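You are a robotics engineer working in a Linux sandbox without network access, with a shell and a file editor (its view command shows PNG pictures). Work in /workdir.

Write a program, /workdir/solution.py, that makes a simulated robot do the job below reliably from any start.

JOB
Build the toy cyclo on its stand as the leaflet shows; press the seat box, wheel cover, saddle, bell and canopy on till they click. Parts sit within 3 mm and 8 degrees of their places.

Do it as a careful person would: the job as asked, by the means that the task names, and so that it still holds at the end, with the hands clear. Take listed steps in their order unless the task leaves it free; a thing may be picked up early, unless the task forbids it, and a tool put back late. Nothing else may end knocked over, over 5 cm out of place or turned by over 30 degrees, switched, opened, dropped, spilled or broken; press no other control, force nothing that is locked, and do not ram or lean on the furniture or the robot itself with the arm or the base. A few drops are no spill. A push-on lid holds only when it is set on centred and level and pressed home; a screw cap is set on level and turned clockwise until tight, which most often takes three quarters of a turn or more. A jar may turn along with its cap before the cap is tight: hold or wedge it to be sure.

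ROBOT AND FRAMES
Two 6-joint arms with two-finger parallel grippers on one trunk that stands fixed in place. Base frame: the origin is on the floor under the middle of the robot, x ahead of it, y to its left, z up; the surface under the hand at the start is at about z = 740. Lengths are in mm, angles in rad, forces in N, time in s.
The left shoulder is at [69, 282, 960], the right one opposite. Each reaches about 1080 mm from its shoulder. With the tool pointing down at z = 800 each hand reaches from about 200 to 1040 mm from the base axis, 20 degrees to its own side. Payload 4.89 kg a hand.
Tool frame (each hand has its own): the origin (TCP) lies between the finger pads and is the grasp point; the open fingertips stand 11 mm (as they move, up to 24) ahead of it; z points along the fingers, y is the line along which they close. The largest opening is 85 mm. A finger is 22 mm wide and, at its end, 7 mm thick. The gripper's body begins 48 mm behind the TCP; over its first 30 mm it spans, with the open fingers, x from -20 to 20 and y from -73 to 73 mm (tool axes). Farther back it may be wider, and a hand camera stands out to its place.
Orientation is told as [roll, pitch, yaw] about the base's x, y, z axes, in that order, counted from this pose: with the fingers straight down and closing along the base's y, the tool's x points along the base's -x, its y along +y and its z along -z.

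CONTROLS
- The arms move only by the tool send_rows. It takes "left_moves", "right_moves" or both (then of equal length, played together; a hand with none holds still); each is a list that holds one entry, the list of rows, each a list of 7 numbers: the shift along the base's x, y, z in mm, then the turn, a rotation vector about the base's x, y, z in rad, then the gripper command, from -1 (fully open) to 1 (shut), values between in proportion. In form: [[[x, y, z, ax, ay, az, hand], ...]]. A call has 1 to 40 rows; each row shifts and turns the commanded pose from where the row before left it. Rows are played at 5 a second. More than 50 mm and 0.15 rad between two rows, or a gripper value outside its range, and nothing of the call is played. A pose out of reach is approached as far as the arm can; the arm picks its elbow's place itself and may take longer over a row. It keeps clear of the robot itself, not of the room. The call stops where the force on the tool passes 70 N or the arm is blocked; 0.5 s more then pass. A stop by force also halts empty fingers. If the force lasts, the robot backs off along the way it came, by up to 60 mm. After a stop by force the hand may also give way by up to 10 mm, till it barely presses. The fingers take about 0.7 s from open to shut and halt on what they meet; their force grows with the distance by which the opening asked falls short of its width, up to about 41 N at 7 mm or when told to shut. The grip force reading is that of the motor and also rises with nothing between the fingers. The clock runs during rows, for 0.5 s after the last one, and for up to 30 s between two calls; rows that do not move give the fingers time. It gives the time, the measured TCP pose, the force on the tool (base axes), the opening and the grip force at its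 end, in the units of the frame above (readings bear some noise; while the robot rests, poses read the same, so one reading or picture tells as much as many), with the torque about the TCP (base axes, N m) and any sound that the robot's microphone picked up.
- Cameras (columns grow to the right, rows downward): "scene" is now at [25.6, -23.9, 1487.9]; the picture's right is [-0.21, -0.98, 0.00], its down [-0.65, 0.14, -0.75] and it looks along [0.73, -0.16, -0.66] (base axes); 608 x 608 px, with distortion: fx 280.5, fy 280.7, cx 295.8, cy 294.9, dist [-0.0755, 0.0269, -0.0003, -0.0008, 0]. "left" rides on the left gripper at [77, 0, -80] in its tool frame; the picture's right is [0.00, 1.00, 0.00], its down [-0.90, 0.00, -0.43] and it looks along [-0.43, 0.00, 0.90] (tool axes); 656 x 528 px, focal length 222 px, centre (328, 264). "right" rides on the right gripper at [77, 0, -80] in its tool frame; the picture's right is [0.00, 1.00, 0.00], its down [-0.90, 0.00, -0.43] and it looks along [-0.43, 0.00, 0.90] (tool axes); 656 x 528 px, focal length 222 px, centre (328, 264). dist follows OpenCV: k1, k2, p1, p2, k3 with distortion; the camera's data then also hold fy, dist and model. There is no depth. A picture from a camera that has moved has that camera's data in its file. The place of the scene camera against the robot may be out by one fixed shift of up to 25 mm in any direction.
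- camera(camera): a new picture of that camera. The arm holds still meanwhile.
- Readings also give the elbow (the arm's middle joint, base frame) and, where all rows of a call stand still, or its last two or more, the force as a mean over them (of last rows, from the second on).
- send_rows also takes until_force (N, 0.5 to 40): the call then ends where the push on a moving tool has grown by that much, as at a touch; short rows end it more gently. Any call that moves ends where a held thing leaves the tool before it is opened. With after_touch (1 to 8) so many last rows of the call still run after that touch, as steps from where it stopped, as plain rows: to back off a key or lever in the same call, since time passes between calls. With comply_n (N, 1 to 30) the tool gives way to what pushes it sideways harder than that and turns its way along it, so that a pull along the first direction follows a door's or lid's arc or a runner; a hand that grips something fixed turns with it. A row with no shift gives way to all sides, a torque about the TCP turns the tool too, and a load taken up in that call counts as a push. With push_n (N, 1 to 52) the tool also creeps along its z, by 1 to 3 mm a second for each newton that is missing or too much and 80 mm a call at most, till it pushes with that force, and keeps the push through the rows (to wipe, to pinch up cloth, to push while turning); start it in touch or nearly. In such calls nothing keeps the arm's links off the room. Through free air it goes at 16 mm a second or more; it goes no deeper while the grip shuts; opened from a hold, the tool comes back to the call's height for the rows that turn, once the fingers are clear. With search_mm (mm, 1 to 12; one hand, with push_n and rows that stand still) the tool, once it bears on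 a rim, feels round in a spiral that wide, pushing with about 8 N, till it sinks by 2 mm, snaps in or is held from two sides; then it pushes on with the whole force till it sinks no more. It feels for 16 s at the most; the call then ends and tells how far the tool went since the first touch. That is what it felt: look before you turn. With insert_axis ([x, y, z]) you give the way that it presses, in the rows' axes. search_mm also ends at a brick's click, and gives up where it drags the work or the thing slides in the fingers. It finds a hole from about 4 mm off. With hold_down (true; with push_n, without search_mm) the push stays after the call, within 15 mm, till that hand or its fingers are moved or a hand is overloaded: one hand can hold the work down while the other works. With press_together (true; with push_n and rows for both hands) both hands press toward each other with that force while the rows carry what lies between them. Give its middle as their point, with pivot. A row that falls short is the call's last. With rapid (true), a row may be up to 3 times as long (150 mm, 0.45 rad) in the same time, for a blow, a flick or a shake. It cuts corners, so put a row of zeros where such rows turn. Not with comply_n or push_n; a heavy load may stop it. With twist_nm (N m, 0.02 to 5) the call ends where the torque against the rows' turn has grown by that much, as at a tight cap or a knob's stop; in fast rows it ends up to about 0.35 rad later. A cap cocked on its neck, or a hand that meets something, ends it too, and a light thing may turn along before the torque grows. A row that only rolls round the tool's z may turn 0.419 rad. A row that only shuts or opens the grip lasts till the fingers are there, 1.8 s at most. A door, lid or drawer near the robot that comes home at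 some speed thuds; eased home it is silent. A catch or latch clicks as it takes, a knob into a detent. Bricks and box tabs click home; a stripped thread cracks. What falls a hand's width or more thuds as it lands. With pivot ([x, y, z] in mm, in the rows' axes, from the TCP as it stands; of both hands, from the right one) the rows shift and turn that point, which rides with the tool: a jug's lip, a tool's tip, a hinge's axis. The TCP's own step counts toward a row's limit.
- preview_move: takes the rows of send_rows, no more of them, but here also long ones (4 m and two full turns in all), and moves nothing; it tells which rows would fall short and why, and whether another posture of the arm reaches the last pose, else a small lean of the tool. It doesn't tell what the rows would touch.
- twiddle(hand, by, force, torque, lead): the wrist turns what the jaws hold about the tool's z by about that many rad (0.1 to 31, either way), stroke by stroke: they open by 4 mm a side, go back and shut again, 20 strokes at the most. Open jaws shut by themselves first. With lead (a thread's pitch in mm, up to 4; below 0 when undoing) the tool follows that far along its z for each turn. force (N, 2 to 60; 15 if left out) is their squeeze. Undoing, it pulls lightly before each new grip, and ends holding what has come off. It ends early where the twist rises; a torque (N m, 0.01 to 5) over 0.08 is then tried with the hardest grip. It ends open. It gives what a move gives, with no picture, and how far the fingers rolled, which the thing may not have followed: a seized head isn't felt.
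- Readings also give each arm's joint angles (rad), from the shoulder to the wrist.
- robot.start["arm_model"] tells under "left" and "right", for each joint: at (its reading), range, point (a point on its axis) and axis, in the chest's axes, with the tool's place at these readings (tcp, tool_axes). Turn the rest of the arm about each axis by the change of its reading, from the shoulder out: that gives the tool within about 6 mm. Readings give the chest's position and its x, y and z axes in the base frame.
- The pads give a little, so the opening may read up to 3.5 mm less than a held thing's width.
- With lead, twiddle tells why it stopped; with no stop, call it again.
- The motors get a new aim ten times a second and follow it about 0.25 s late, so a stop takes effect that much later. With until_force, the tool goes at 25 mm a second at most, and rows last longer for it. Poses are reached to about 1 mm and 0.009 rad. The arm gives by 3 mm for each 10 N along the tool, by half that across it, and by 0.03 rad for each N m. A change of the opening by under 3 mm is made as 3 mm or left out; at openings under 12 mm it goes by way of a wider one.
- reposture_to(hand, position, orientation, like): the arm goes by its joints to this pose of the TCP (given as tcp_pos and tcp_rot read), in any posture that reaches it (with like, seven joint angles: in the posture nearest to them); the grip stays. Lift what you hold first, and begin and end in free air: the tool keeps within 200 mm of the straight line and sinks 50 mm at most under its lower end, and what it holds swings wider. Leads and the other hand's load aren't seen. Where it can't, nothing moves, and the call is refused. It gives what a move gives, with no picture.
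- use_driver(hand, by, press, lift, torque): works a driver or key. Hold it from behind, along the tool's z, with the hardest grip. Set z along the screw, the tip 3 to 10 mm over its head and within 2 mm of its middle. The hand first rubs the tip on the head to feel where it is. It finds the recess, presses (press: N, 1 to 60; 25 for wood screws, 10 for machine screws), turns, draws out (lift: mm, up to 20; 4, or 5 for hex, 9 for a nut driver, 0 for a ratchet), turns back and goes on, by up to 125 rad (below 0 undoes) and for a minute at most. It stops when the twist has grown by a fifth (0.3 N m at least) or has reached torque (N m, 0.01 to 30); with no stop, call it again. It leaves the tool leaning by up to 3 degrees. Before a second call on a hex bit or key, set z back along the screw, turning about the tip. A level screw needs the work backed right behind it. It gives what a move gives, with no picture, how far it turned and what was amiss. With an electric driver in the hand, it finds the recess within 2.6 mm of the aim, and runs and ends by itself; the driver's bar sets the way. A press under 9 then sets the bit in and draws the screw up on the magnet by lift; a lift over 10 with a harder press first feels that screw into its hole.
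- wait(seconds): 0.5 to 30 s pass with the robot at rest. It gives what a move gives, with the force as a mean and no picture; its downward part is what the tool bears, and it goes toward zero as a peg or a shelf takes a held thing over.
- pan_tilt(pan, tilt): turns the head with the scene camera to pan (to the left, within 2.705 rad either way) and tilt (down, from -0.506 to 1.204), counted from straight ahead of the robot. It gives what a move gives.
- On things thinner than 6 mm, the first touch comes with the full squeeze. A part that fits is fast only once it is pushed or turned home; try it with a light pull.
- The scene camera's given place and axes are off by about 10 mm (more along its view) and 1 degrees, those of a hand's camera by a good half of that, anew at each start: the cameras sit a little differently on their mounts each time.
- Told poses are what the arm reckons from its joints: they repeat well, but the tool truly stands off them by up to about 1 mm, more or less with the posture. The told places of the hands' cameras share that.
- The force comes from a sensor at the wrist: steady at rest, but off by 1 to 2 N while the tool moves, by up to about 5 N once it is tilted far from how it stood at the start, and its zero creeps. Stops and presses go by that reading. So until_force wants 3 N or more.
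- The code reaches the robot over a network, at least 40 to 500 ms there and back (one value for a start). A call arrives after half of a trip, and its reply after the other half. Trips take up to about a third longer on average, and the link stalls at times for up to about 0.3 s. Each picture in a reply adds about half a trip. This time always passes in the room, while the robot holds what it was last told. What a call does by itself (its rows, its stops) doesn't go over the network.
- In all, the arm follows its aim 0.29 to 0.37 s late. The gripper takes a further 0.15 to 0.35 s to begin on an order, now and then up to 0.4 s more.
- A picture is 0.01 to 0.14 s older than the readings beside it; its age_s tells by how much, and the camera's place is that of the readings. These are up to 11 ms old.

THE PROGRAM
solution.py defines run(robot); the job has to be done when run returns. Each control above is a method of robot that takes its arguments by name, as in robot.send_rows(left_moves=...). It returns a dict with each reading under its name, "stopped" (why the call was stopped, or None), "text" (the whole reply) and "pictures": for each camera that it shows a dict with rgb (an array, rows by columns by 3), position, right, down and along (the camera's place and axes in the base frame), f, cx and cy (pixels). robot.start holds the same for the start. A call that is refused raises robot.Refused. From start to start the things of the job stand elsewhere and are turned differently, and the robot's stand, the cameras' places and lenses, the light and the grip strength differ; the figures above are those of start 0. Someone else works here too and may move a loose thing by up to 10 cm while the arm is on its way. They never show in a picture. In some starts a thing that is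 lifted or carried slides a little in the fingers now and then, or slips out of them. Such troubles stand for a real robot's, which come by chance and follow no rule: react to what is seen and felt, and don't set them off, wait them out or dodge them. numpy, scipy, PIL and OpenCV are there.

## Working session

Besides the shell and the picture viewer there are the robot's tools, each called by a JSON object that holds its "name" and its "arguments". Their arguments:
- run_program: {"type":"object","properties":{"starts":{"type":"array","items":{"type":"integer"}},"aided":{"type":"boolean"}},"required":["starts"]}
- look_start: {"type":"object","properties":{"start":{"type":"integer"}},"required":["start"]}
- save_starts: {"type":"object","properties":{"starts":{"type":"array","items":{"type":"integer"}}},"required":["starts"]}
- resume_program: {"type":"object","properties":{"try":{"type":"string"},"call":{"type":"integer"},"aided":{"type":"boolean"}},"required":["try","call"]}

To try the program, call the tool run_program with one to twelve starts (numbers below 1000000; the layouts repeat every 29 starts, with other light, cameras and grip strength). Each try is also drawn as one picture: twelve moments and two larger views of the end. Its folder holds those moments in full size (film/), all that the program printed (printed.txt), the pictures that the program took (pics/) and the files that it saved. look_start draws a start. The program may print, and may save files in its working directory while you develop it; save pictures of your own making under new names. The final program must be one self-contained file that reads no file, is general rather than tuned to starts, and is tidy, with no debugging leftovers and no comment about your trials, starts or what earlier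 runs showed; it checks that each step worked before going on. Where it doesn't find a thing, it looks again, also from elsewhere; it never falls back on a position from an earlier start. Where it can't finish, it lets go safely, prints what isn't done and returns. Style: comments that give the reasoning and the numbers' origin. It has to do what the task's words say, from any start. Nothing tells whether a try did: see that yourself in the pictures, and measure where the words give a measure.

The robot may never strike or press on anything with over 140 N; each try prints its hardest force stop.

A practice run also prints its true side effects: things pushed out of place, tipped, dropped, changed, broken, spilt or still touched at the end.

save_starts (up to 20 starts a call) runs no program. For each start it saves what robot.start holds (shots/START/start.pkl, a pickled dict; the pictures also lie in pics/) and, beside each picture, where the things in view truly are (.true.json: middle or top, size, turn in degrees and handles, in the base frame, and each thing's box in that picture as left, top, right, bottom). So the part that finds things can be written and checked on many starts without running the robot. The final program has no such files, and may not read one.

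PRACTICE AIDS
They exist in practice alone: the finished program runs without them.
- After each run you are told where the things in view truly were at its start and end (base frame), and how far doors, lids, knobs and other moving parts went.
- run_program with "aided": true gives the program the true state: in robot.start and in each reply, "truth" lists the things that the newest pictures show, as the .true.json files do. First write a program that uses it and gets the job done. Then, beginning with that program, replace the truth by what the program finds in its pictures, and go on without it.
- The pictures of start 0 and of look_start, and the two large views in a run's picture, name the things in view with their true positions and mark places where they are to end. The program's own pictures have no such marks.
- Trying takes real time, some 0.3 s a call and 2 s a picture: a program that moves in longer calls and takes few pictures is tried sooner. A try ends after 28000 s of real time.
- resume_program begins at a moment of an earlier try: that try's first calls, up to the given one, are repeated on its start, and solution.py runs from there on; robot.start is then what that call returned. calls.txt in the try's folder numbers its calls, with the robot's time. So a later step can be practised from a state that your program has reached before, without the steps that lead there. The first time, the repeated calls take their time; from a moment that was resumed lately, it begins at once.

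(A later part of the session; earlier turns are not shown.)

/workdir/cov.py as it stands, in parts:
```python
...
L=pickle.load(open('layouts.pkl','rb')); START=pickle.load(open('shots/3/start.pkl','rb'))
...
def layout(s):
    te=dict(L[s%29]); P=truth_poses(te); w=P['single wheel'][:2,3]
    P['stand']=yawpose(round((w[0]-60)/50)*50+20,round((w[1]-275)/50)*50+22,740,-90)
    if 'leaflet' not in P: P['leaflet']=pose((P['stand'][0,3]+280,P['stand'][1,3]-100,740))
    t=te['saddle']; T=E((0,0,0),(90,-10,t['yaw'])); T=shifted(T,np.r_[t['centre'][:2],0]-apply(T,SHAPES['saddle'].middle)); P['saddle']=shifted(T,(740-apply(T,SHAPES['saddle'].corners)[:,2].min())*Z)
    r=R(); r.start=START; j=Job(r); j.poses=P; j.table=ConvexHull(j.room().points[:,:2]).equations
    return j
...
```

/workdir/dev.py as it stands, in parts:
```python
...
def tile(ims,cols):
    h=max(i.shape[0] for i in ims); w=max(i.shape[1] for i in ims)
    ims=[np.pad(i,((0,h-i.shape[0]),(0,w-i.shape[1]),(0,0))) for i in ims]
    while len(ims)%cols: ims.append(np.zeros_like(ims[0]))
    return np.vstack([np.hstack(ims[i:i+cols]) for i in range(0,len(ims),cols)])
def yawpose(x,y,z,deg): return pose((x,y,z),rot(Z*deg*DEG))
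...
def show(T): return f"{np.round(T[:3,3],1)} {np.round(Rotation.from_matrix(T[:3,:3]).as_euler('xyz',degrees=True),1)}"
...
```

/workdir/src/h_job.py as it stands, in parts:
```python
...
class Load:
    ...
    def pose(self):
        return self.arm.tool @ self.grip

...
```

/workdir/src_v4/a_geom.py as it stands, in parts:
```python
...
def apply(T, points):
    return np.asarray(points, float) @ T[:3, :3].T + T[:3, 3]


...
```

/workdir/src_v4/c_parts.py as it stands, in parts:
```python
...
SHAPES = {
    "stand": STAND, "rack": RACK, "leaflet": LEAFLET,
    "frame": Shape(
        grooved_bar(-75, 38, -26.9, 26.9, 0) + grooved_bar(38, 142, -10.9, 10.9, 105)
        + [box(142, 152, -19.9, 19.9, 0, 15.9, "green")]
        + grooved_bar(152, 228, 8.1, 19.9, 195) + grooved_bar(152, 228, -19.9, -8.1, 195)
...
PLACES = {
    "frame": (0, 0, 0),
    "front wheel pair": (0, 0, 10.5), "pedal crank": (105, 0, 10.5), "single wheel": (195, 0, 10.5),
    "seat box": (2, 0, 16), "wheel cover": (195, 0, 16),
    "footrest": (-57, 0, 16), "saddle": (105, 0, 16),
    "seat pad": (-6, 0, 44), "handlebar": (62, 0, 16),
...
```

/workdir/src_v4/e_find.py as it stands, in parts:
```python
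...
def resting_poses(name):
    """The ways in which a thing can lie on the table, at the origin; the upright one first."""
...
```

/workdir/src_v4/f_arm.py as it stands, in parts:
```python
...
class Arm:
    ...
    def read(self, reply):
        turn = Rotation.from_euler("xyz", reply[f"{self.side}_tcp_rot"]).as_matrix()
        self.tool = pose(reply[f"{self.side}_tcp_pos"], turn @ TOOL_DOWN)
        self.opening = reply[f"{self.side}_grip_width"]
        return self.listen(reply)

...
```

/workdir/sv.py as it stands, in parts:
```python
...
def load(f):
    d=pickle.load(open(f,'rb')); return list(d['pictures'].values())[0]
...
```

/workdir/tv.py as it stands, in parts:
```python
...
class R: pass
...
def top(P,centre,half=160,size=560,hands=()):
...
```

```bash
cd /workdir && cat src/b_paint.py src/d_vision.py
```

```text
# How each paint differs from the table top in a picture: in log brightness, log red/green
# and log green/blue (medians over the kit), and how far gloss spreads it toward plain grey.
PAINTS = {
    "table": (-0.08, 0.0, 0.0, 0.03), "green": (-0.73, -0.5, 0.09, 0.16), "blue": (-0.53, -0.38, -0.53, 0.13),
    "red": (-0.65, 0.7, -0.05, 0.24), "yellow": (-0.53, 0.15, 0.85, 0.18), "gold": (-0.69, 0.21, 0.74, 0.25),
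    "orange": (-0.64, 0.45, 0.51, 0.14), "wood": (-0.41, 0.11, 0.2, 0.06), "brown": (-1.0, 0.17, -0.06, 0.11),
    "grey": (-0.5, -0.04, -0.12, 0.04), "black": (-1.3, -0.03, -0.12, 0.05), "cream": (-0.05, 0.0, 0.0, 0.03),
    "steel": (-0.45, -0.02, -0.08, 0.04), "paper": (0.15, -0.03, -0.12, 0.04), "hand": (-1.3, -0.03, -0.12, 0.05),
    "spokes": (-0.3, 0.0, 0.0, 0.03),
}
PAINT = {name: index for index, name in enumerate(PAINTS)}
TINTS, GLOSS = np.split(np.array(list(PAINTS.values())), [3], axis=1)


# ----------------------------------------------------------------------------
# Pictures and edge fitting
# ----------------------------------------------------------------------------

def tint(rgb):
    """Log brightness and two log colour ratios: light and colour cast only add to them."""
    r, g, b = np.moveaxis(np.log(np.asarray(rgb, np.float32) + 12), -1, 0)
    return np.stack([(r + g + b) / 3, r - g, g - b], -1)


GAMMA = 2.2  # of the pictures; edges blur in linear light
EDGE_WEIGHTS = np.array([0.45, 1.3, 1.0], np.float32)  # shadows change brightness, not colour
CREASE_STEP = (0.12, 0, 0)  # two faces of one paint differ by about a quarter in brightness
# What lies behind a border may be in the thing's shadow: its loss of log brightness, and the trust in that.
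SHADES = ((0, 1), (0.35, 0.8), (0.7, 0.8))


class View:
    """One picture with its camera. mount: told camera axes -> true ones."""

    def __init__(self, picture, side=None):
        self.rgb = picture["rgb"].astype(np.float32)
        self.light = 255 * (self.rgb / 255) ** GAMMA
        self.tints = tint(cv2.GaussianBlur(self.rgb, (0, 0), 0.7))
        axes = np.array([picture["right"], picture["down"], picture["along"]]).T
        self.told = pose(picture["position"], Rotation.from_matrix(axes).as_matrix())
        self.f = np.array([picture["f"], picture.get("fy", picture["f"])])
        self.centre = np.array([picture["cx"], picture["cy"]]) - 0.5
        self.dist = np.array(picture.get("dist", np.zeros(5)), float)
        self.side, self.mount, self.hand = side, np.eye(4), []

    @property
    def camera(self):
        return self.told @ self.mount

    def pixels(self, local):
        """Pixels of points given in the camera's axes."""
        xy = local[..., :2] / np.maximum(local[..., 2:], 1e-3)
        if self.dist.any():
            k1, k2, p1, p2, k3 = self.dist
            x, y = xy[..., 0], xy[..., 1]
            r2 = np.minimum(x * x + y * y, 4.0)
            radial = 1 + r2 * (k1 + r2 * (k2 + r2 * k3))
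            xy = np.stack([x * radial + 2 * p1 * x * y + p2 * (r2 + 2 * x * x),
                           y * radial + 2 * p2 * x * y + p1 * (r2 + 2 * y * y)], -1)
        return xy * self.f + self.centre

    def project(self, points):
        return self.pixels(apply(inv(self.camera), points))

    def rays(self, pixels):
        xy = (pixels - self.centre) / self.f
        if self.dist.any():
            xy = cv2.undistortPoints(xy.reshape(-1, 1, 2), np.eye(3), self.dist).reshape(xy.shape)
        return unit(np.c_[xy, np.ones(len(xy))]) @ self.camera[:3, :3].T

    def inside(self, pixels, margin=3):
        size = np.array(self.rgb.shape[1::-1])
        return ((pixels > margin) & (pixels < size - 1 - margin)).all(-1)


def sample(image, pixels):
    pixels = pixels.astype(np.float32)
    return cv2.remap(image, pixels[..., 0], pixels[..., 1], cv2.INTER_LINEAR,
                     borderMode=cv2.BORDER_REPLICATE)


def outline(view, shape, T, others, spacing=2.5):
    """The visible borders that a shape would show at pose T.

    Gives per border point: its place on the shape, the way across it in the
    picture (toward the farther side), the step in tint that is due there, and
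    whether it is a mere crease between like paints, which shows by its shading alone.
    """
    to_camera = inv(view.camera) @ T
    eye = inv(to_camera)[:3, 3]
    sight = shape.edge_point - eye
    front_a, front_b = dot(shape.edge_face_a, sight) < 0, dot(shape.edge_face_b, sight) < 0
    bend = dot(shape.edge_face_a, shape.edge_face_b)
    rim = front_a != front_b
    k = np.flatnonzero(rim | (front_a & front_b & (bend < 0.8)))
    points, way = shape.edge_point[k], shape.edge_way[k]
    # A rounded edge shows its rim a little inside of the sharp one.
    faces = shape.edge_face_a[k] + shape.edge_face_b[k]
    out = unit(np.cross(way, sight[k]))
    out *= np.sign(dot(out, faces))[:, None]
    points = points + (rim[k] * shape.edge_bevel[k])[:, None] * (out - faces / (1 + bend[k])[:, None])
    local = apply(to_camera, points)
    at = view.pixels(local)
    along = view.pixels(apply(to_camera, points + 0.1 * way)) - at
    # Thin the samples out to one for every few pixels of border.
    share = np.minimum(norm(along) * 10 * shape.edge_length[k] / spacing, 1)
    keep = (local[:, 2] > 15) & view.inside(at) & (k * 0.618034 % 1 < share)
    points, at, along, distance = points[keep], at[keep], unit(along[keep]), norm(local[keep])
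    across = np.c_[-along[:, 1], along[:, 0]]
    if not len(points):
        return points, across, points, np.zeros(0, bool)
    rays = view.rays(np.vstack([at + d * across for d in (-2.2, -0.9, 0, 0.9, 2.2)]))
    far, owner, paint, normal = cast(view.camera[:3, 3], rays, [(shape, T)] + others + view.hand)
    far, owner, paint, normal = far.reshape(5, -1), owner.reshape(5, -1), paint.reshape(5, -1), normal.reshape(5, -1, 3)
    due = (TINTS[paint[3]] - TINTS[paint[1]]) * EDGE_WEIGHTS
    crease = norm(due) < 0.1
    way = np.where(far[3] >= far[1], 1, -1)[:, None]
    across, due = way * across, way * due
    due[crease] = CREASE_STEP
    keep = ((far[2] > distance - 2) & (paint[0] == paint[1]) & (paint[3] == paint[4])
            & ((owner[1] == 0) | (owner[3] == 0)) & (paint != PAINT["hand"]).all(0)
            & ~(crease & (dot(normal[1], normal[3]) > 0.6)))
    return points[keep], across[keep], due[keep], crease[keep]


def find_edges(view, at, across, due, crease, reach):
    """Searches across each border point for its step: pixel and clearness (0 to 1)."""
    t = np.arange(-reach - 1, reach + 1.01, 0.5)
    profile = sample(view.tints, at[:, None] + t[:, None] * across[:, None]) * EDGE_WEIGHTS
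    step = profile[:, 4:] - profile[:, :-4]
    t = t[2:-2]
    response = 0
    for shade, trust in SHADES:
        shaded = due - np.outer(~crease, shade * EDGE_WEIGHTS[0] * X)
        along = dot(step, unit(shaded)[:, None])
        along[crease] = np.abs(along[crease])  # either face may be the brighter one
        along *= np.clip(along / (norm(step) + 1e-6), 0, 1)  # steps of another colour count less
        response = np.maximum(response, trust * along / (0.5 * np.maximum(norm(shaded), CREASE_STEP[0])[:, None]))
    strength = np.minimum(response, 1.5)
    peak = np.zeros_like(response, bool)
    peak[:, 1:-1] = (response[:, 1:-1] >= response[:, :-2]) & (response[:, 1:-1] > response[:, 2:])
    score = np.where(peak, strength * np.exp(-0.5 * (t / reach) ** 2), 0)
    best = score.argmax(1)
    clear = np.where(score.max(1) > 0, np.clip(strength[np.arange(len(at)), best], 0, 1), 0)
    found = at + t[best][:, None] * across
    # The logarithm draws a blurred edge to its dark side, so the fine place is the
    # centroid of the step in the plain values, with brightness again counting less.
    u = np.arange(-2, 2.01, 0.5)
    for _ in range(2):
        values = sample(view.light, found[:, None] + u[:, None] * across[:, None])
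        rise = values[:, -2:].mean(1) - values[:, :2].mean(1)
        grey = unit(values.mean(1))
        rise -= (0.85 * ~crease * dot(rise, grey))[:, None] * grey
        slope = np.maximum(dot(np.diff(values, axis=1), rise[:, None]), 0) ** 2
        found += (slope @ (u[1:] - 0.25) / (slope.sum(1) + 1e-6))[:, None] * across
    return found, clear


class Freedom:
    """A rigid motion that a fit may give to the named bodies, or to the cameras of some views.

    shift and turn are the spreads expected along and about the frame's axes.
    """

    def __init__(self, moves, shift, turn, frame=None):
        self.moves, self.frame = moves, frame
        self.spread = np.r_[np.broadcast_to(shift, 3), np.broadcast_to(turn, 3)] + 1e-6
        self.amount = np.zeros(6)

    @property
    def motion(self):
        return pose(self.amount[:3], rot(self.amount[3:]))


class Support:
    """How well the pictures bear out a body's borders."""

    def __init__(self):
        self.borders = self.matched = self.evidence = 0.0

    def add(self, matched, crease):
        self.borders += (~crease).sum()
        self.matched += matched[~crease].sum()
        self.evidence += (matched - 0.4).sum()  # by chance, some 0.2 to 0.3 of the points match

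    @property
    def share(self):
        return self.matched / max(self.borders, 1)


def fit(views, poses, freedoms, reaches=(6, 3, 2)):
    """Moves bodies and cameras till the bodies' borders lie on the pictures' edges.

    Gives the new poses and the support of each body that was free. reaches are the
    pixels searched on either side of a border in each round.
    """
    start, poses, mounts = poses, dict(poses), [view.mount for view in views]
    cameras_free = any(f.frame is None for f in freedoms)
    names = [n for n in poses if cameras_free or any(n in f.moves for f in freedoms)]
    spread = np.concatenate([f.spread for f in freedoms])
    for reach in reaches:
        borders = []
        for view, name in itertools.product(views, names):
            others = [(SHAPES[n], T) for n, T in poses.items() if n != name]
            points, across, due, crease = outline(view, SHAPES[name], poses[name], others)
            if len(points) > 3:
                at = view.project(apply(poses[name], points))
                borders.append((view, name, points, across, crease, *find_edges(view, at, across, due, crease, reach)))
        for _ in range(4):
            amounts = np.concatenate([f.amount for f in freedoms])
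            normal, pull = np.diag(spread ** -2), amounts / spread ** 2
            support = {name: Support() for name in names}
            for view, name, points, across, crease, found, clear in borders:
                world = apply(poses[name], points)
                local = apply(inv(view.camera), world)
                miss = dot(view.pixels(local) - found, across)
                slope = across * view.f / local[:, 2:]
                slope = np.c_[slope, -dot(slope, local[:, :2]) / local[:, 2]] @ view.camera[:3, :3].T
                jacobian = np.zeros((len(miss), len(spread)))
                for k, f in enumerate(freedoms):
                    if name in f.moves or view in f.moves:
                        frame, sign = (view.camera, -1) if f.frame is None else (f.frame, 1)
                        lever = np.cross(world - frame[:3, 3], slope)
                        jacobian[:, 6 * k:6 * k + 6] = sign * np.c_[slope @ frame[:3, :3], lever @ frame[:3, :3]]
                # An edge is found to 0.4 px, and those of one body in one picture share an error of 0.08 px.
                weight = clear ** 2 * np.where(crease, 0.3, 1) / (1 + (miss / (0.25 * reach)) ** 2)
                weight /= 0.4 ** 2 + 0.08 ** 2 * len(miss)
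                normal += jacobian.T @ (jacobian * weight[:, None])
                pull += jacobian.T @ (weight * miss)
                support[name].add(clear * np.exp(-0.5 * (miss / 0.8) ** 2), crease)
            for f, change in zip(freedoms, np.linalg.solve(normal, pull).reshape(-1, 6)):
                f.amount = f.amount - change
            for name in names:
                poses[name] = start[name]
                for f in freedoms:
                    if name in f.moves:
                        poses[name] = f.frame @ f.motion @ inv(f.frame) @ poses[name]
            for view, mount in zip(views, mounts):
                view.mount = functools.reduce(np.matmul, [f.motion for f in freedoms if view in f.moves], mount)
    return poses, support
```

```bash
cd /workdir && cat src/e_find.py; cat dev.py sb.py res.py
```

```text
# ----------------------------------------------------------------------------
# Finding things on the table
# ----------------------------------------------------------------------------

WORK_AREA = np.array([(230, -800), (1200, 540)])  # the part of the table that the hands reach
SIGHTS = unit(np.array([d for d in itertools.product((-2, -1, 0, 1, 2), repeat=3) if max(map(abs, d)) == 2], float))
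ON_TABLE, ANY_WAY = np.eye(6)[[0, 1, 5]], 0.6 * np.eye(6)  # the ways in which a thing can move: shift, turn
RANDOM = np.random.default_rng(0)


def in_work_area(points):
    return ((points[..., :2] > WORK_AREA[0]) & (points[..., :2] < WORK_AREA[1])).all(-1)


class Canvas:
    """A view at half size: how well each pixel matches each paint, and what is known to be there."""

    def __init__(self, view, known):
        self.view, self.eye, self.drawn = view, view.camera[:3, 3], {}
        rows, self.columns = view.rgb.shape[0] // 2, view.rgb.shape[1] // 2
        pixels = 2.0 * np.mgrid[:self.columns, :rows].T.reshape(-1, 2)
        self.rays = view.rays(pixels)
        self.hand_far, _, self.hand_paint, _ = cast(self.eye, self.rays, view.hand)
        ground = self.eye + self.rays * ((TABLE_Z - self.eye[2]) / np.minimum(self.rays[:, 2:], -1e-3))
        self.usable = in_work_area(ground) & np.isinf(self.hand_far)
        bare = self.usable & np.isinf(self._draw(known)[0])
        tints = view.tints[:2 * rows:2, :2 * self.columns:2].reshape(-1, 3)
        table = self._table_tint(tints, pixels / view.centre - 1, bare if bare.sum() > 500 else np.isinf(self.hand_far))
        self.match = self._matches(tints - table)

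    @staticmethod
    def _table_tint(tints, at, bare):
        """The table is the main bright thing in view; a quadratic follows its lighting."""
        u, v = at.T
        terms = np.c_[np.ones(len(u)), u, v, u * u, u * v, v * v]
        t, b = tints[bare][::5], terms[bare][::5]
        level, bend = np.median(t[t[:, 0] >= np.median(t[:, 0])], 0), np.zeros((6, 3))
        for width in (2, 1.5, 1, 1):
            weight = np.exp(-0.5 * norm((t - level - b @ bend) / np.multiply(width, (0.08, 0.02, 0.03))) ** 2)[:, None]
            stiffness = np.diag([1e-6, 1, 1, 1, 1, 1]) * 0.002 * len(t)
            bend = np.linalg.solve(b.T @ (b * weight) + stiffness, b.T @ (weight * (t - level)))
        return level + terms @ bend

    @staticmethod
    def _matches(tints):
        """Per paint and pixel, 1 where no paint fits better, falling to 0."""
        likelihood = []
        for mean, (gloss,) in zip(TINTS, GLOSS):
            a, b = unit(mean[1:] - TINTS[PAINT["grey"], 1:] + 1e-3)
            scale = np.array([(1 / 0.27, 0, 0), np.array((0, a, b)) / gloss, np.array((0, -b, a)) / (0.012 + 0.3 * gloss)])
            miss = (tints - mean).astype(np.float32) @ scale.T.astype(np.float32)
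            likelihood.append((1 + dot(miss, miss) / 5) ** -4 / np.float32(gloss))
        return (likelihood / np.maximum(np.max(likelihood, 0), 0.02)) ** 0.7

    def _draw(self, poses):
        """Per pixel, the distance and the paint of the nearest of these bodies."""
        nearest, paint = self.hand_far, self.hand_paint
        for name, T in poses.items():
            if name not in self.drawn or self.drawn[name][0] is not T:
                far, _, painted, _ = cast(self.eye, self.rays, [(SHAPES[name], T)])
                self.drawn[name] = T, far.astype(np.float32), painted.astype(np.uint8)
            _, far, painted = self.drawn[name]
            nearest, paint = np.minimum(nearest, far), np.where(far < nearest, painted, paint)
        return nearest, paint

    def explain(self, poses):
        """Takes these bodies as known; gain is then what each paint would explain better."""
        self.far, paint = self._draw(poses)
        # A pixel that matches neither paint counts a little against the new one.
        self.gain = self.match - np.maximum(self.match[paint, np.arange(len(paint))], 0.3 * (1 - self.match))


@functools.cache
def skin_in_sight(shape):
    """Some skin points, their paints, and the area that each shows toward each of SIGHTS."""
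    k = np.linspace(0, len(shape.skin) - 1, min(len(shape.skin), 320)).astype(int)
    points, areas = shape.skin[k], []
    for way in SIGHTS:
        eye = shape.middle + 3000 * way
        far = cast(eye, unit(points - eye), [(shape, np.eye(4))])[0]
        areas.append(np.maximum(shape.skin_normal[k] @ way, 0) * (far > norm(points - eye) - 0.5))
    areas = np.array(areas) * shape.skin_area.sum() / len(k)
    keep = (areas.max(0) > 0) & ~np.isin(shape.skin_paint[k], [PAINT[p] for p in ("cream", "spokes", "steel")])  # these tell nothing
    return points[keep], shape.skin_paint[k][keep], areas[:, keep]


@functools.cache
def resting_poses(name):
    """The ways in which a thing can lie on the table, at the origin; the upright one first."""
    shape = SHAPES[name]
    volumes = [ConvexHull(s.corners).volume for s in shape.solids]
    weight_at = np.average([s.middle for s in shape.solids], axis=0, weights=volumes)
    hull = ConvexHull(shape.corners)
    height = -(hull.equations[:, :3] @ weight_at + hull.equations[:, 3])
    downs = [-Z]
    for k in np.argsort(height):
        down = hull.equations[k, :3]
        foot = weight_at + height[k] * down
        stable = (hull.equations[:, :3] @ foot + hull.equations[:, 3]).max() < 0.01
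        if name in ROUND:
            new = all(abs((apply(same, downs) - down) @ ROUND[name]).min() > 0.2 for same in SAME_AFTER[name])
        else:
            new = all(max(apply(same, downs) @ down) < 0.9 for same in SAME_AFTER[name])
        if stable and new:
            downs.append(down)
    turns = [pose(axes=swing_onto(down, -Z)) for down in downs]
    return [shifted(T, -np.r_[apply(T, shape.middle)[:2], apply(T, shape.corners)[:, 2].min() - TABLE_Z]) for T in turns]


def middles(shape, poses):
    return poses[:, :3, :3] @ shape.middle + poses[:, :3, 3]


def nudged(shape, poses, shifts, turns):
    """Many poses, each turned about the shape's middle and shifted."""
    moved = poses.copy()
    moved[:, :3, :3] = Rotation.from_rotvec(turns).as_matrix() @ poses[:, :3, :3]
    moved[:, :3, 3] += middles(shape, poses) + shifts - middles(shape, moved)
    return moved


def painted_area(canvases, shape, poses):
    """Per pose: the area (mm2, summed over the views) that it explains, and that which it shows."""
    points, paints, areas = skin_in_sight(shape)
    explained, shown = np.zeros(len(poses)), np.zeros(len(poses))
    for canvas in canvases:
        T = inv(canvas.view.camera) @ poses
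        local = points @ T[:, :3, :3].transpose(0, 2, 1) + T[:, None, :3, 3]
        way = -np.einsum("hi,hij->hj", middles(shape, T), T[:, :3, :3])
        at = canvas.view.pixels(local)
        inside = canvas.view.inside(at)
        column, row = np.moveaxis(np.where(inside[..., None], at / 2 + 0.5, 0).astype(int), -1, 0)
        k = row * canvas.columns + column
        area = areas[(way @ SIGHTS.T).argmax(1)] * (inside & (dot(local, local) < canvas.far[k] ** 2))
        explained += dot(area, canvas.gain[paints, k])
        shown += area.sum(1)
    return explained, shown


def first_guesses(canvases, shape, rests, count, tumbled):
    """Random poses that each put a skin point on the ray of a pixel with that point's paint."""
    points, paints, _ = skin_in_sight(shape)
    guesses = [np.zeros((0, 4, 4))]
    for canvas, paint in itertools.product(canvases, np.unique(paints)):
        pixels, own = np.flatnonzero(canvas.usable & (canvas.gain[paint] > 0.6)), points[paints == paint]
        n = min(int(count / len(canvases) * len(own) / len(points)) + 1, 30 * len(pixels))
        if n:
            T = nudged(shape, RANDOM.choice(rests, n), 0, RANDOM.uniform(0, 2 * np.pi, (n, 1)) * Z)
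            if tumbled:  # leaning on something, or lying on it
                T = nudged(shape, T, RANDOM.exponential(30, (n, 1)) * Z, RANDOM.normal(0, 0.25, (n, 3)))
            rays = canvas.rays[RANDOM.choice(pixels, n)]
            point = np.einsum("hij,hj->hi", T[:, :3, :3], RANDOM.choice(own, n)) + T[:, :3, 3]
            T[:, :3, 3] += canvas.eye + rays * (point[:, 2:] - canvas.eye[2]) / rays[:, 2:] - point
            guesses.append(T)
    guesses = np.vstack(guesses)
    return guesses[in_work_area(middles(shape, guesses))]


def distinct(name, poses, scores, apart, count):
    """The indices of the best poses that differ from each other in place or by 25 degrees."""
    chosen, order, at = [], np.argsort(-scores), middles(SHAPES[name], poses)
    while len(order) and len(chosen) < count:
        best = order[0]
        chosen.append(best)
        order = order[(norm(at[order] - at[best]) > apart) | (likeness(name, poses[order], poses[best]).max(0) < 0.9)]
    return chosen


def climb(canvases, shape, poses, steps, ways):
    """Improves each pose by random steps of falling size (mm)."""
    for step in np.repeat(steps, len(ways) - 3 or 1):
        change = step * RANDOM.normal(size=(10 * len(poses), len(ways))) @ ways
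        change[::10] = 0
        tries = nudged(shape, np.repeat(poses, 10, axis=0), change[:, :3], change[:, 3:] * 1.5 / shape.radius)
        scores = painted_area(canvases, shape, tries)[0].reshape(-1, 10)
        poses = tries[10 * np.arange(len(poses)) + scores.argmax(1)]
    return poses, scores.max(1)


def search(canvases, name, rests, tumbled):
    """The few poses at which a thing explains most of the pictures."""
    shape, rests, ways = SHAPES[name], np.array(rests), ANY_WAY if tumbled else ON_TABLE
    poses = first_guesses(canvases, shape, rests, 1600 * min(len(rests), 3), tumbled)
    if not len(poses):
        return []
    reach = min(0.25 * shape.radius + 3, 30)
    poses = poses[distinct(name, poses, painted_area(canvases, shape, poses)[0], reach, 24)]
    poses, scores = climb(canvases, shape, poses, np.geomspace(reach, 3, 6), ways)
    # Most parts look much the same turned round, so the best place gets all turns and sides.
    best = poses[scores.argmax()]
    if tumbled:
        turns = nudged(shape, np.tile(best, (24, 1, 1)), 0, Rotation.create_group("O").as_rotvec() @ best[:3, :3].T)
    else:
        rest = rests[(rests[:, 2, :3] @ best[2, :3]).argmax()]
        yaws = rotvec(best[:3, :3] @ rest[:3, :3].T)[2] + np.tile(np.arange(4) * np.pi / 2, len(rests))
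        turns = nudged(shape, np.repeat(rests, 4, axis=0), apply(best, shape.middle) * (1, 1, 0), np.outer(yaws, Z))
    poses = np.vstack([poses[distinct(name, poses, scores, reach, 6)], turns])
    poses, scores = climb(canvases, shape, poses, np.geomspace(0.7 * reach, 0.7, 10), ways)
    return [poses[k] for k in distinct(name, poses, scores, reach, 6 if tumbled else 4) if scores[k] > 0.7 * scores.max()]


def search_between_pads(canvas, name, T, tool):
    """The few poses at which a part that may have slid from T in the fingers explains most of a picture."""
    shape, (x, y, z) = SHAPES[name], tool[:3, :3].T
    turns = RANDOM.normal(0, 0.15, (800, 1)) * y
    shifts = RANDOM.uniform((-14, -6), (14, 26), (800, 2)) @ (x, z)  # farther, it would have left the pads
    poses = nudged(shape, np.tile(T, (800, 1, 1)), shifts + np.cross(turns, apply(T, shape.middle) - tool[:3, 3]), turns)
    poses = poses[distinct(name, poses, painted_area([canvas], shape, poses)[0], 5, 8)]
    ways = np.array([np.r_[x, 0, 0, 0], np.r_[z, 0, 0, 0], np.r_[0, 0, 0, 0.5 * y]])
    poses, scores = climb([canvas], shape, poses, np.geomspace(2.5, 0.5, 6), ways)
    return poses[distinct(name, poses, scores, 4, 3)]


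def stands(name, T):
    """Whether a thing stands upright on the table."""
    return T[2, 2] > 0.9995 and abs(T[2, 3] - resting_poses(name)[0][2, 3]) < 1.2


def loose_freedom(name, T, shift):
    """The freedom of a loose thing; unless it stands on the table, its height and tilt are unsure too."""
    tilt, lift = (0.002, 0.2) if stands(name, T) else (0.15, 2.0)
    turn = min(2 * shift / SHAPES[name].radius, 0.3)
    return Freedom([name], (shift, shift, lift), (tilt, tilt, turn), pose(apply(T, SHAPES[name].middle)))


def misfit(name, T, known):
    """By how many mm a thing would sink into the table or into other things, or float above them."""
    shape = SHAPES[name]
    gaps = [clearance(shape.solids, T, apply(U, SHAPES[other].points)) for other, U in known.items()]
    return abs(min([apply(T, shape.corners)[:, 2].min() - TABLE_Z] + gaps))


class Sighting(NamedTuple):
    pose: np.ndarray
    area: float  # that it explains, mm2
    paint_share: float  # of the area that it shows
    support: Support

    @property
    def plausible(self):
        """A thing shows 0.4 to 0.95 of its paint and 0.35 to 0.95 of its borders; by chance both stay under 0.3."""
        return self.support.borders > 15 and min(self.paint_share, self.support.share) > 0.22 and (
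            self.support.share > 0.42 or self.paint_share + self.support.share > 0.9)


def sighting(canvases, name, known, T, freedom, reaches=(5, 4, 3, 2)):
    """Fits a thing from pose T on, and weighs the result."""
    for canvas in canvases:
        canvas.explain(known)
    poses, support = fit([canvas.view for canvas in canvases], {**known, name: T}, [freedom], reaches)
    explained, shown = np.ravel(painted_area(canvases, SHAPES[name], poses[name][None]))
    return Sighting(poses[name], explained, explained / max(shown, 1), support[name])


def find(canvases, name, known, rests, tumbled=False, expected=()):
    """The best sighting of a thing, or None. Of about equal ones the expected, or else an upright one, wins."""
    for canvas in canvases:
        canvas.explain(known)
    guesses = [*expected, *search(canvases, name, rests, False), *(search(canvases, name, rests, True) if tumbled else ())]
    found = [sighting(canvases, name, known, T, loose_freedom(name, T, 5)) for T in guesses]
    if not found:
        return None
    most_area, most_evidence = max(max(s.area for s in found), 1), max(max(s.support.evidence for s in found), 10)
    merits = [2 * s.area / most_area + s.support.evidence / most_evidence
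              + (0.2 if k < len(expected) else 0.1 * stands(name, s.pose))
              - (0.1 * np.clip(misfit(name, s.pose, known) - 2, 0, 8) if tumbled else 0) for k, s in enumerate(found)]
    return found[np.argmax(merits)]
import pickle,glob,json,sys,os,time
for _f in sorted(glob.glob('/workdir/src/[a-y]_*.py')): exec(compile(open(_f).read(),_f,'exec'))
np.set_printoptions(precision=2,suppress=True,linewidth=170)
def loadview(f):
    d=pickle.load(open(f,'rb')); side,p=list(d['pictures'].items())[0]
    v=View(p,side); v.d=d; v.name=os.path.basename(f)[:-4]; return v
def tile(ims,cols):
    h=max(i.shape[0] for i in ims); w=max(i.shape[1] for i in ims)
    ims=[np.pad(i,((0,h-i.shape[0]),(0,w-i.shape[1]),(0,0))) for i in ims]
    while len(ims)%cols: ims.append(np.zeros_like(ims[0]))
    return np.vstack([np.hstack(ims[i:i+cols]) for i in range(0,len(ims),cols)])
def yawpose(x,y,z,deg): return pose((x,y,z),rot(Z*deg*DEG))
def survey(s):
    out,te,ts=pickle.load(open(f'/workdir/runs/008_start{s}/survey.pkl','rb'))
    views=[]
    for side,p,tool,op in out:
        v=View(p,side); v.hand=[(hand_in_view(round(op)),tool)]; views.append(v)
    return views,te
def truth_poses(te):
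    P={}
    for n,t in te.items():
        n={'cyclo frame':'frame'}.get(n,n); c=np.array(t['centre']); R=rot(Z*t['yaw']*DEG)
        if n=='leaflet':
            R=rot(Z*(t['yaw']-90)*DEG); P[n]=pose(np.r_[c[:2],740]+R@(96.5,0,0),R); continue
        if n=='saddle' and t['tilt']>45: continue
        if n in('single wheel','pedal crank','front wheel pair'): P[n]=pose(c,R@rot(-15*DEG*Y)); continue
        m=SHAPES[n].middle
        P[n]=pose(np.r_[c[:2],740]-R@(m[0],m[1],0),R)
    if 'single wheel' in P: P['rack']=yawpose(*P['single wheel'][:2,3],740,-90)
    return P
def overlay(v,poses,S=1,crop=None,names=None):
    im=cv2.resize(v.rgb[:,:,::-1].clip(0,255).astype('u1'),None,fx=S,fy=S,interpolation=cv2.INTER_CUBIC)
    for n,T in poses.items():
        if names and n not in names: continue
        pts,ac,due,cr=outline(v,SHAPES[n],T,[(SHAPES[m],U) for m,U in poses.items() if m!=n])
        for p,c in zip((v.project(apply(T,pts))+0.5)*S,cr):
            x,y=int(p[0]),int(p[1]); im[y:y+1+(S>2),x:x+1+(S>2)]=(255,255,0) if c else (255,0,255)
    if crop is not None: im=im[int(crop[1]*S):int(crop[3]*S),int(crop[0]*S):int(crop[2]*S)]
    return im
def show(T): return f"{np.round(T[:3,3],1)} {np.round(Rotation.from_matrix(T[:3,:3]).as_euler('xyz',degrees=True),1)}"
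STARTS=[29,32,34,36,37,40,42,45,51,52]
def sub(f,a,b,n=1):
    f='/workdir/src/'+f; s=open(f).read(); assert s.count(a)==n,(f,a,s.count(a)); open(f,'w').write(s.replace(a,b))
def cut(f,a,b,new):
    """replace from the start of a up to the start of b (or the end)"""
    f='/workdir/src/'+f; s=open(f).read(); i=s.index(a); j=s.index(b,i+1) if b else len(s); open(f,'w').write(s[:i]+new+s[j:])
# res.py <run prefix> <call>: dev build that resumes from that run's saved state
import sys,glob,pickle,base64
src=''.join(open(f).read() for f in sorted(glob.glob('src/[a-z]_*.py')))
run=glob.glob(f'runs/{sys.argv[1]}*')[0]; st=pickle.load(open(f'{run}/state{int(sys.argv[2]):03d}.pkl','rb'))
src+=f"\nimport base64\nRESUME=pickle.loads(base64.b64decode({base64.b64encode(pickle.dumps(st))!r})); CALL0={st['n']}\n"
if len(sys.argv)>3: src+=open(sys.argv[3]).read()
open('solution.py','w').write(src); print(run,st.get('built') or st.get('placed'))
```

```bash
cd /workdir && cat > t18.py <<'E'
from cov import *
for s in range(29):
    te=L[s]; j=layout(s); st=j.poses['stand'][:2,3]
    xs=[(n,apply(T,SHAPES[n].corners)[:,0].max()) for n,T in j.poses.items() if n not in('leaflet',)]
    n,x=max(xs,key=lambda a:a[1])
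    print(s,st,'wheel-stand',(np.array(te['single wheel']['centre'][:2])-st).round(1),'leaf',te.get('leaflet',{}).get('centre'),te.get('leaflet',{}).get('yaw'),'maxx',n,round(x),'missing',[n for n in PLACES if n not in j.poses])
for f in sorted(glob.glob('runs/0[12]*')):
    ss=sorted(glob.glob(f+'/state*.pkl'))
    if ss:
        st=pickle.load(open(ss[0],'rb')); P=st['poses']
        if 'leaflet' in P: print(f,show(P['stand']),'|',show(P['leaflet']),apply(P['leaflet'],SHAPES['leaflet'].corners)[:,0].min().round(),apply(P['leaflet'],SHAPES['leaflet'].corners)[:,0].max().round())
E
python3 t18.py
```

```text
0 [670.  22.] wheel-stand [ 40. 254.] leaf None None maxx seat box 910 missing []
1 [720. 122.] wheel-stand [ 40. 254.] leaf None None maxx backrest 955 missing []
2 [570. 172.] wheel-stand [ 40. 254.] leaf [927.0, -11.0, 873.0] -95.0 maxx seat pad 795 missing []
3 [620. 122.] wheel-stand [ 40. 254.] leaf [1008.0, 45.0, 873.0] -89.0 maxx seat pad 947 missing []
4 [670.  72.] wheel-stand [ 40. 254.] leaf None None maxx bell 927 missing []
5 [570. 122.] wheel-stand [ 40. 254.] leaf None None maxx seat pad 906 missing []
6 [620. 122.] wheel-stand [ 40. 254.] leaf None None maxx saddle 881 missing []
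7 [720. 172.] wheel-stand [ 40. 254.] leaf None None maxx frame 969 missing []
8 [770.  22.] wheel-stand [ 40. 254.] leaf None None maxx frame 1005 missing []
9 [670. -28.] wheel-stand [ 40. 254.] leaf [1004.0, -235.0, 873.0] -101.0 maxx saddle 874 missing []
10 [720.  72.] wheel-stand [ 40. 254.] leaf None None maxx seat box 985 missing []
11 [770. -28.] wheel-stand [ 40. 254.] leaf None None maxx canopy 1009 missing []
12 [670.  72.] wheel-stand [ 40. 254.] leaf None None maxx wheel cover 929 missing []
13 [720.  22.] wheel-stand [ 40. 254.] leaf None None maxx seat box 1042 missing []
14 [720. 122.] wheel-stand [ 40. 254.] leaf None None maxx frame 989 missing []
15 [770.  22.] wheel-stand [ 40. 254.] leaf None None maxx footrest 995 missing []
16 [570.  72.] wheel-stand [ 40. 254.] leaf None None maxx footrest 815 missing []
17 [570. -28.] wheel-stand [ 40. 254.] leaf None None maxx wheel cover 803 missing []
18 [670.  22.] wheel-stand [ 40. 254.] leaf None None maxx seat pad 909 missing []
19 [570.  72.] wheel-stand [ 40. 254.] leaf None None maxx footrest 902 missing []
20 [670.  72.] wheel-stand [ 40. 254.] leaf None None maxx bell 951 missing []
21 [720.  22.] wheel-stand [ 40. 254.] leaf None None maxx front wheel pair 921 missing []
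22 [820.  22.] wheel-stand [ 40. 254.] leaf None None maxx frame 1078 missing []
23 [620. 122.] wheel-stand [ 40. 254.] leaf None None maxx front wheel pair 821 missing []
24 [670.  22.] wheel-stand [ 40. 254.] leaf None None maxx front wheel pair 871 missing []
25 [720. 122.] wheel-stand [ 40. 254.] leaf None None maxx backrest 957 missing []
26 [620. 122.] wheel-stand [ 40. 254.] leaf None None maxx footrest 869 missing []
27 [620.  72.] wheel-stand [ 40. 254.] leaf None None maxx wheel cover 884 missing []
28 [620.  72.] wheel-stand [ 40. 254.] leaf None None maxx backrest 845 missing []
runs/012_start32 [619.5 122.3 740.2] [  0.  -0. -90.] | [906.5  45.9 739.5] [ -0.4  -0.  180. ] 908.0 1063.0
runs/012_start34 [570.3 122.1 739.8] [ -0.   -0.1 -90. ] | [839.7  53.  739.1] [ -0.2   0.1 176.9] 830.0 1006.0
runs/015_start32 [619.7 122.3 740.1] [  0.  -0. -90.] | [908.4  45.5 739.6] [ -0.3  -0.1 180. ] 910.0 1065.0
runs/015_start36 [720.1 171.4 739.9] [  0.1  -0.1 -90.1] | [1005.5   21.9  739.3] [ -0.1  -0.1 178. ] 1000.0 1169.0
runs/015_start40 [769.2 -27.9 740. ] [ -0.    0.1 -90. ] | [1056.5 -202.4  739.1] [ -0.3   0.  180. ] 1058.0 1212.0
runs/015_start51 [819.7  22.2 740.1] [ -0.   0. -90.] | [1104.  -115.4  738.9] [ -0.1   0.  178.1] 1098.0 1267.0
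runs/020_start59 [720.4 121.8 740. ] [  0.    0.  -89.9] | [980.8 104.3 739.1] [ -0.3   0.  175.7] 967.0 1152.0
runs/020_start60 [570.1 172.3 740.2] [  0.1   0.  -90. ] | [826.5  -0.7 739. ] [ -0.1   0.2 175. ] 810.0 999.0
runs/020_start62 [669.8  72.4 739.9] [ -0.  -0. -90.] | [950.6 -96.7 738.8] [  -0.4    0.1 -179.9] 952.0 1107.0
runs/020_start64 [619.5 121.7 740.2] [  0.   0. -90.] | [906.2  -2.7 739.3] [  -0.4   -0.  -179.5] 906.0 1064.0
runs/020_start67 [669.6 -28.  740.1] [ -0.  -0. -90.] | [ 902.9 -210.   739.2] [ -0.3   0.  168.7] 863.0 1097.0
runs/020_start68 [719.7  72.2 740.1] [ -0.    0.1 -90. ] | [1014.6  -65.7  739.2] [  -0.4   -0.  -179.8] 1016.0 1171.0
```

```bash
cd /workdir && python3 - <<'E'
s=open('cov.py').read()
s=s.replace("""    if 'leaflet' not in P: P['leaflet']=pose((P['stand'][0,3]+280,P['stand'][1,3]-100,740))
""","")
s=s.replace("""    r=R(); r.start=START""","""    y=P['stand'][1,3]-130; P.pop('leaflet',None); pts=np.vstack([apply(T,SHAPES[n].corners) for n,T in P.items()])
    P['leaflet']=yawpose(max(pts[abs(pts[:,1]-y)<215,0].max()+25,P['stand'][0,3]+250),y,740,180)
    r=R(); r.start=START""")
open('cov.py','w').write(s)
E
cat > t19.py <<'E'
from dev import *
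for n in PLACES:
    print(n,[ (T[2,:3].round(2).tolist(), round(apply(T,SHAPES[n].corners)[:,2].max()-740)) for T in resting_poses(n)])
E
python3 t19.py; (timeout 500 python3 cov.py nominal 0,15 > cov_n0.txt 2>&1 &) ; timeout 500 python3 cov.py nominal 15,29 > cov_n1.txt 2>&1; cat cov_n0.txt cov_n1.txt
```

```text
frame [([0.0, 0.0, 1.0], 26), ([-0.0, 0.0, -1.0], 26), ([-0.04, -1.0, -0.0], 58), ([-0.04, 1.0, -0.0], 58), ([1.0, 0.0, 0.0], 303), ([-1.0, 0.0, 0.0], 303)]
front wheel pair [([0.0, 0.0, 1.0], 80), ([-0.0, -1.0, 0.0], 112)]
pedal crank [([0.0, 0.0, 1.0], 28), ([-0.2, 0.0, -0.98], 28), ([0.56, 0.0, 0.83], 28), ([-0.99, 0.16, 0.0], 33), ([-0.58, 0.81, 0.0], 45)]
single wheel [([0.0, 0.0, 1.0], 80), ([-0.27, 0.92, -0.27], 39)]
seat box [([0.0, 0.0, 1.0], 38), ([-0.02, 0.0, -1.0], 38), ([0.0, 1.0, 0.0], 54), ([-0.0, -1.0, 0.0], 54), ([-1.0, 0.0, 0.0], 68), ([1.0, 0.0, 0.0], 68), ([-0.9, 0.0, -0.44], 73)]
wheel cover [([0.0, 0.0, 1.0], 43), ([0.06, 0.0, -1.0], 45), ([0.0, 1.0, 0.0], 47)]
footrest [([0.0, 0.0, 1.0], 40), ([-0.57, 0.0, -0.82], 31), ([0.98, 0.0, 0.21], 34), ([-1.0, 0.0, 0.0], 40), ([0.0, 1.0, 0.0], 54), ([-0.0, -1.0, 0.0], 54), ([0.54, 0.0, -0.84], 53)]
saddle [([0.0, 0.0, 1.0], 68), ([0.0, 1.0, 0.08], 30), ([-0.0, -1.0, 0.08], 30), ([-1.0, 0.0, 0.01], 43), ([1.0, 0.0, 0.09], 44), ([-0.0, 0.0, -1.0], 68)]
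seat pad [([0.0, 0.0, 1.0], 17), ([-0.0, 0.0, -1.0], 17), ([1.0, 0.0, 0.0], 50)]
handlebar [([0.0, 0.0, 1.0], 89), ([1.0, 0.0, 0.0], 20), ([0.0, 0.9, 0.43], 80), ([0.0, 0.29, -0.96], 89)]
bell [([0.0, 0.0, 1.0], 16), ([-0.0, 0.0, -1.0], 16), ([-0.87, -0.5, -0.0], 18)]
backrest [([0.0, 0.0, 1.0], 89), ([-1.0, 0.0, 0.0], 19), ([1.0, 0.0, 0.0], 19), ([-0.0, -1.0, 0.0], 54), ([0.0, 1.0, 0.0], 54), ([-0.0, 0.0, -1.0], 89)]
canopy [([0.0, 0.0, 1.0], 19), ([-0.0, 0.0, -1.0], 19), ([-0.0, -1.0, 0.01], 54), ([0.0, 1.0, 0.01], 54), ([-1.0, 0.0, 0.0], 82), ([1.0, 0.0, 0.0], 82)]
0 
1 
2 footrest r ASIDE w54 t45/45 c7.1 8s | frame l w22 t0/0 c1.9 5s
3 
4 
5 
6 
7 frame l w54 t15/15 c4.0 1s
8 single w l w9 t8/23 c5.0 4s | seat pad r w50 t15/15 c3.3 1s | canopy l VIA w54 t30/30 c3.8 1s | canopy l w54 t0/0 c1.4 0s
9 frame l w22 t0/0 c2.6 10s | single w l w9 t8/8 c3.0 2s | FAIL footrest
10 FAIL saddle
11 pedal cr l w36 t0/15 c4.0 4s | single w l w9 t15/30 c7.0 7s | footrest l w54 t22/22 c5.0 0s | canopy l w54 t22/22 c4.9 0s
12 
13 single w l w9 t8/8 c2.8 2s | seat box r w54 t8/8 c3.2 1s | footrest r w54 t8/8 c3.5 2s
15 single w l w9 t8/23 c5.0 4s
16 
17 
18 
19 bell r w18 t0/0 c2.9 12s
20 
21 single w l w9 t8/8 c2.8 2s
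22 canopy l ASIDE w54 t15/15 c2.4 4s | frame l w54 t0/0 c2.4 1s | pedal cr l w36 t0/15 c3.9 4s | single w l w9 t15/30 c7.4 5s
23 
24 canopy r ASIDE w54 t0/0 c1.1 18s | frame l w22 t0/0 c1.6 1s | footrest r w54 t0/0 c2.9 1s
25 footrest l w54 t8/8 c2.8 0s
26 
27 
28 
```

```bash
cd /workdir && cat > t20.py <<'E'
from cov import *
ims=[]
for s,part in ((9,'footrest'),(10,'saddle'),(2,'footrest'),(22,'canopy'),(24,'canopy'),(19,'bell')):
    j=layout(s); ims.append(top(j.poses,apply(j.poses[part],SHAPES[part].middle),size=420))
cv2.imwrite('v/a.png',tile(ims,3))
E
rm -f v/a.png; python3 t20.py
```

```text
(no output)
```

View /workdir/v/a.png

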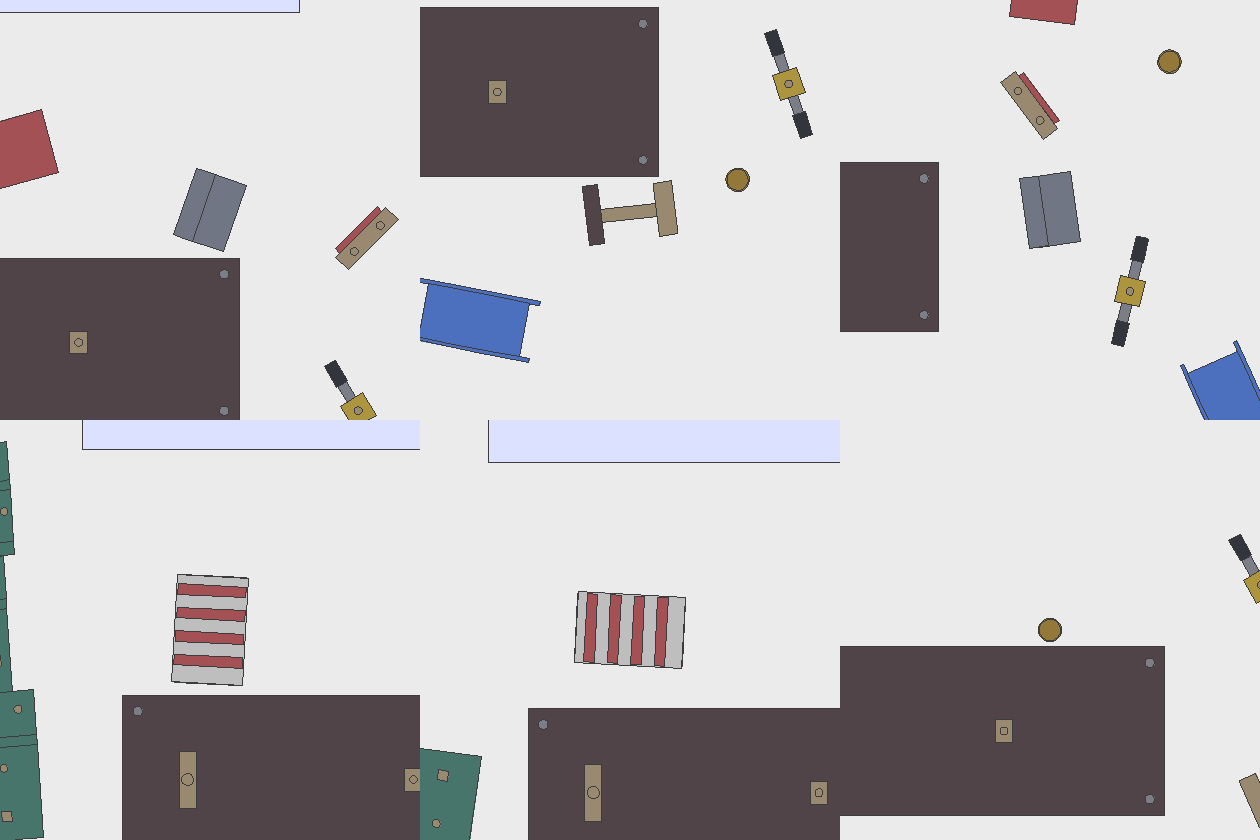

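```bash
cd /workdir && for d in runs/01[0-9]* runs/020*; do [ -f $d/printed.txt ] && echo "$d calls=$(wc -l < $d/calls.txt) left=$(grep -c 'STOP.*left the tool' $d/printed.txt) slid=$(grep -c SLID $d/printed.txt) thud=$(grep -c thud $d/printed.txt) moved=$(grep -c "where it was" $d/printed.txt)"; done; grep -h -A3 'STOP.*left the tool' runs/01*/printed.txt runs/020*/printed.txt | cut -c1-260
```

```text
runs/010_start32 calls=151 left=0 slid=0 thud=0 moved=0
runs/011_start32 calls=4 left=0 slid=0 thud=0 moved=0
runs/011_start34 calls=4 left=0 slid=0 thud=0 moved=0
runs/012_start32 calls=289 left=1 slid=0 thud=0 moved=6
runs/012_start34 calls=456 left=0 slid=0 thud=0 moved=0
runs/013_start34 calls=446 left=0 slid=0 thud=0 moved=0
runs/014_start34 calls=454 left=0 slid=0 thud=0 moved=0
runs/015_start32 calls=400 left=1 slid=3 thud=1 moved=0
runs/015_start36 calls=400 left=0 slid=5 thud=0 moved=0
runs/015_start40 calls=387 left=0 slid=0 thud=0 moved=0
runs/015_start51 calls=523 left=1 slid=6 thud=0 moved=0
runs/016_start51 calls=196 left=0 slid=0 thud=0 moved=0
runs/017_start51 calls=212 left=0 slid=0 thud=0 moved=0
runs/018_start51 calls=222 left=0 slid=0 thud=0 moved=0
runs/019_start32 calls=323 left=0 slid=0 thud=0 moved=0
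runs/020_start59 calls=499 left=0 slid=0 thud=0 moved=3
runs/020_start60 calls=489 left=0 slid=7 thud=0 moved=1
runs/020_start62 calls=320 left=1 slid=3 thud=1 moved=0
runs/020_start64 calls=492 left=0 slid=0 thud=0 moved=0
runs/020_start67 calls=446 left=0 slid=7 thud=0 moved=0
runs/020_start68 calls=248 left=0 slid=0 thud=0 moved=0
   STOP 123 stopped in row 13 (right hand): the held thing left the tool; the commanded pose is now the measured one
seat box: stopped in row 13 (right hand): the held thing left the tool; the commanded pose is now the measured one
   find seat box (7) area 0.98 edges 0.55/236 [ 719.8 -160.2  774.4] [-166.7   -0.6   67.9]
[131] seat box: right final=False w=53.6 open 74/74 tilt 40/26 cost 2.7/1.5 cam [ 0.8  0.  -0.6] at [ 720. -160.] (9.0s)
--
   STOP 58 stopped in row 6 (left hand): the held thing left the tool; the commanded pose is now the measured o [764.6 374.  808.7] [ -0.7 -14.9 -90.1]
front wheel pair: stopped in row 6 (left hand): the held thing left the tool; the commanded pose is now the measured one
   [67] find front wheel pair (3 views, 2t, 1s) area 0.49 edges 0.72/643 [766.2 374.4 786. ] [ 0.4 15.7 90. ] mid [766. 374. 786.] {'centre': [767.0, 374.0, 786.0], 'yaw': -90.0, 'tilt': 15}
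[67] front wheel pair: left FINAL w=9.3 open 29/29 tilt 16/0 cost 1.4 at [766. 374.] (0.2s)
--
   STOP 123 stopped in row 7 (right hand): the held thing left the tool; the commanded pose is now the measured  [ 940.2 -354.8  754.8] [ 0.1  0.4 65.1]
seat box: stopped in row 7 (right hand): the held thing left the tool; the commanded pose is now the measured one
   [132] find seat box (3 views, 7t, 4s) area 0.95 edges 0.68/271 [ 940.5 -362.1  740. ] [-0.  -0.  59.9] mid [ 941. -362.  759.] {'centre': [941.0, -362.0, 759.0], 'yaw': 60.0, 'tilt': 0}
[132] seat box: right FINAL w=67.6 open 85/82 tilt 0/0 cost 1.4 at [ 941. -362.] (0.3s)
--
   STOP 268 stopped in row 27 (right hand): the held thing left the tool; the commanded pose is now the measured [ 834.7 -316.7  768.4] [-0.  -0.3 92.5]
handlebar: stopped in row 27 (right hand): the held thing left the tool; the commanded pose is now the measured one
   [277] find handlebar (3 views, 4t, 4s) area 0.70 edges 0.70/331 [ 826.7 -197.5  750.2] [-132.    89.4  -96.2] mid [ 863. -171.  750.] {'centre': [863.0, -171.0, 750.0], 'yaw': -144.0, 'tilt': 90}
handlebar: no grasp reaches the handlebar
```

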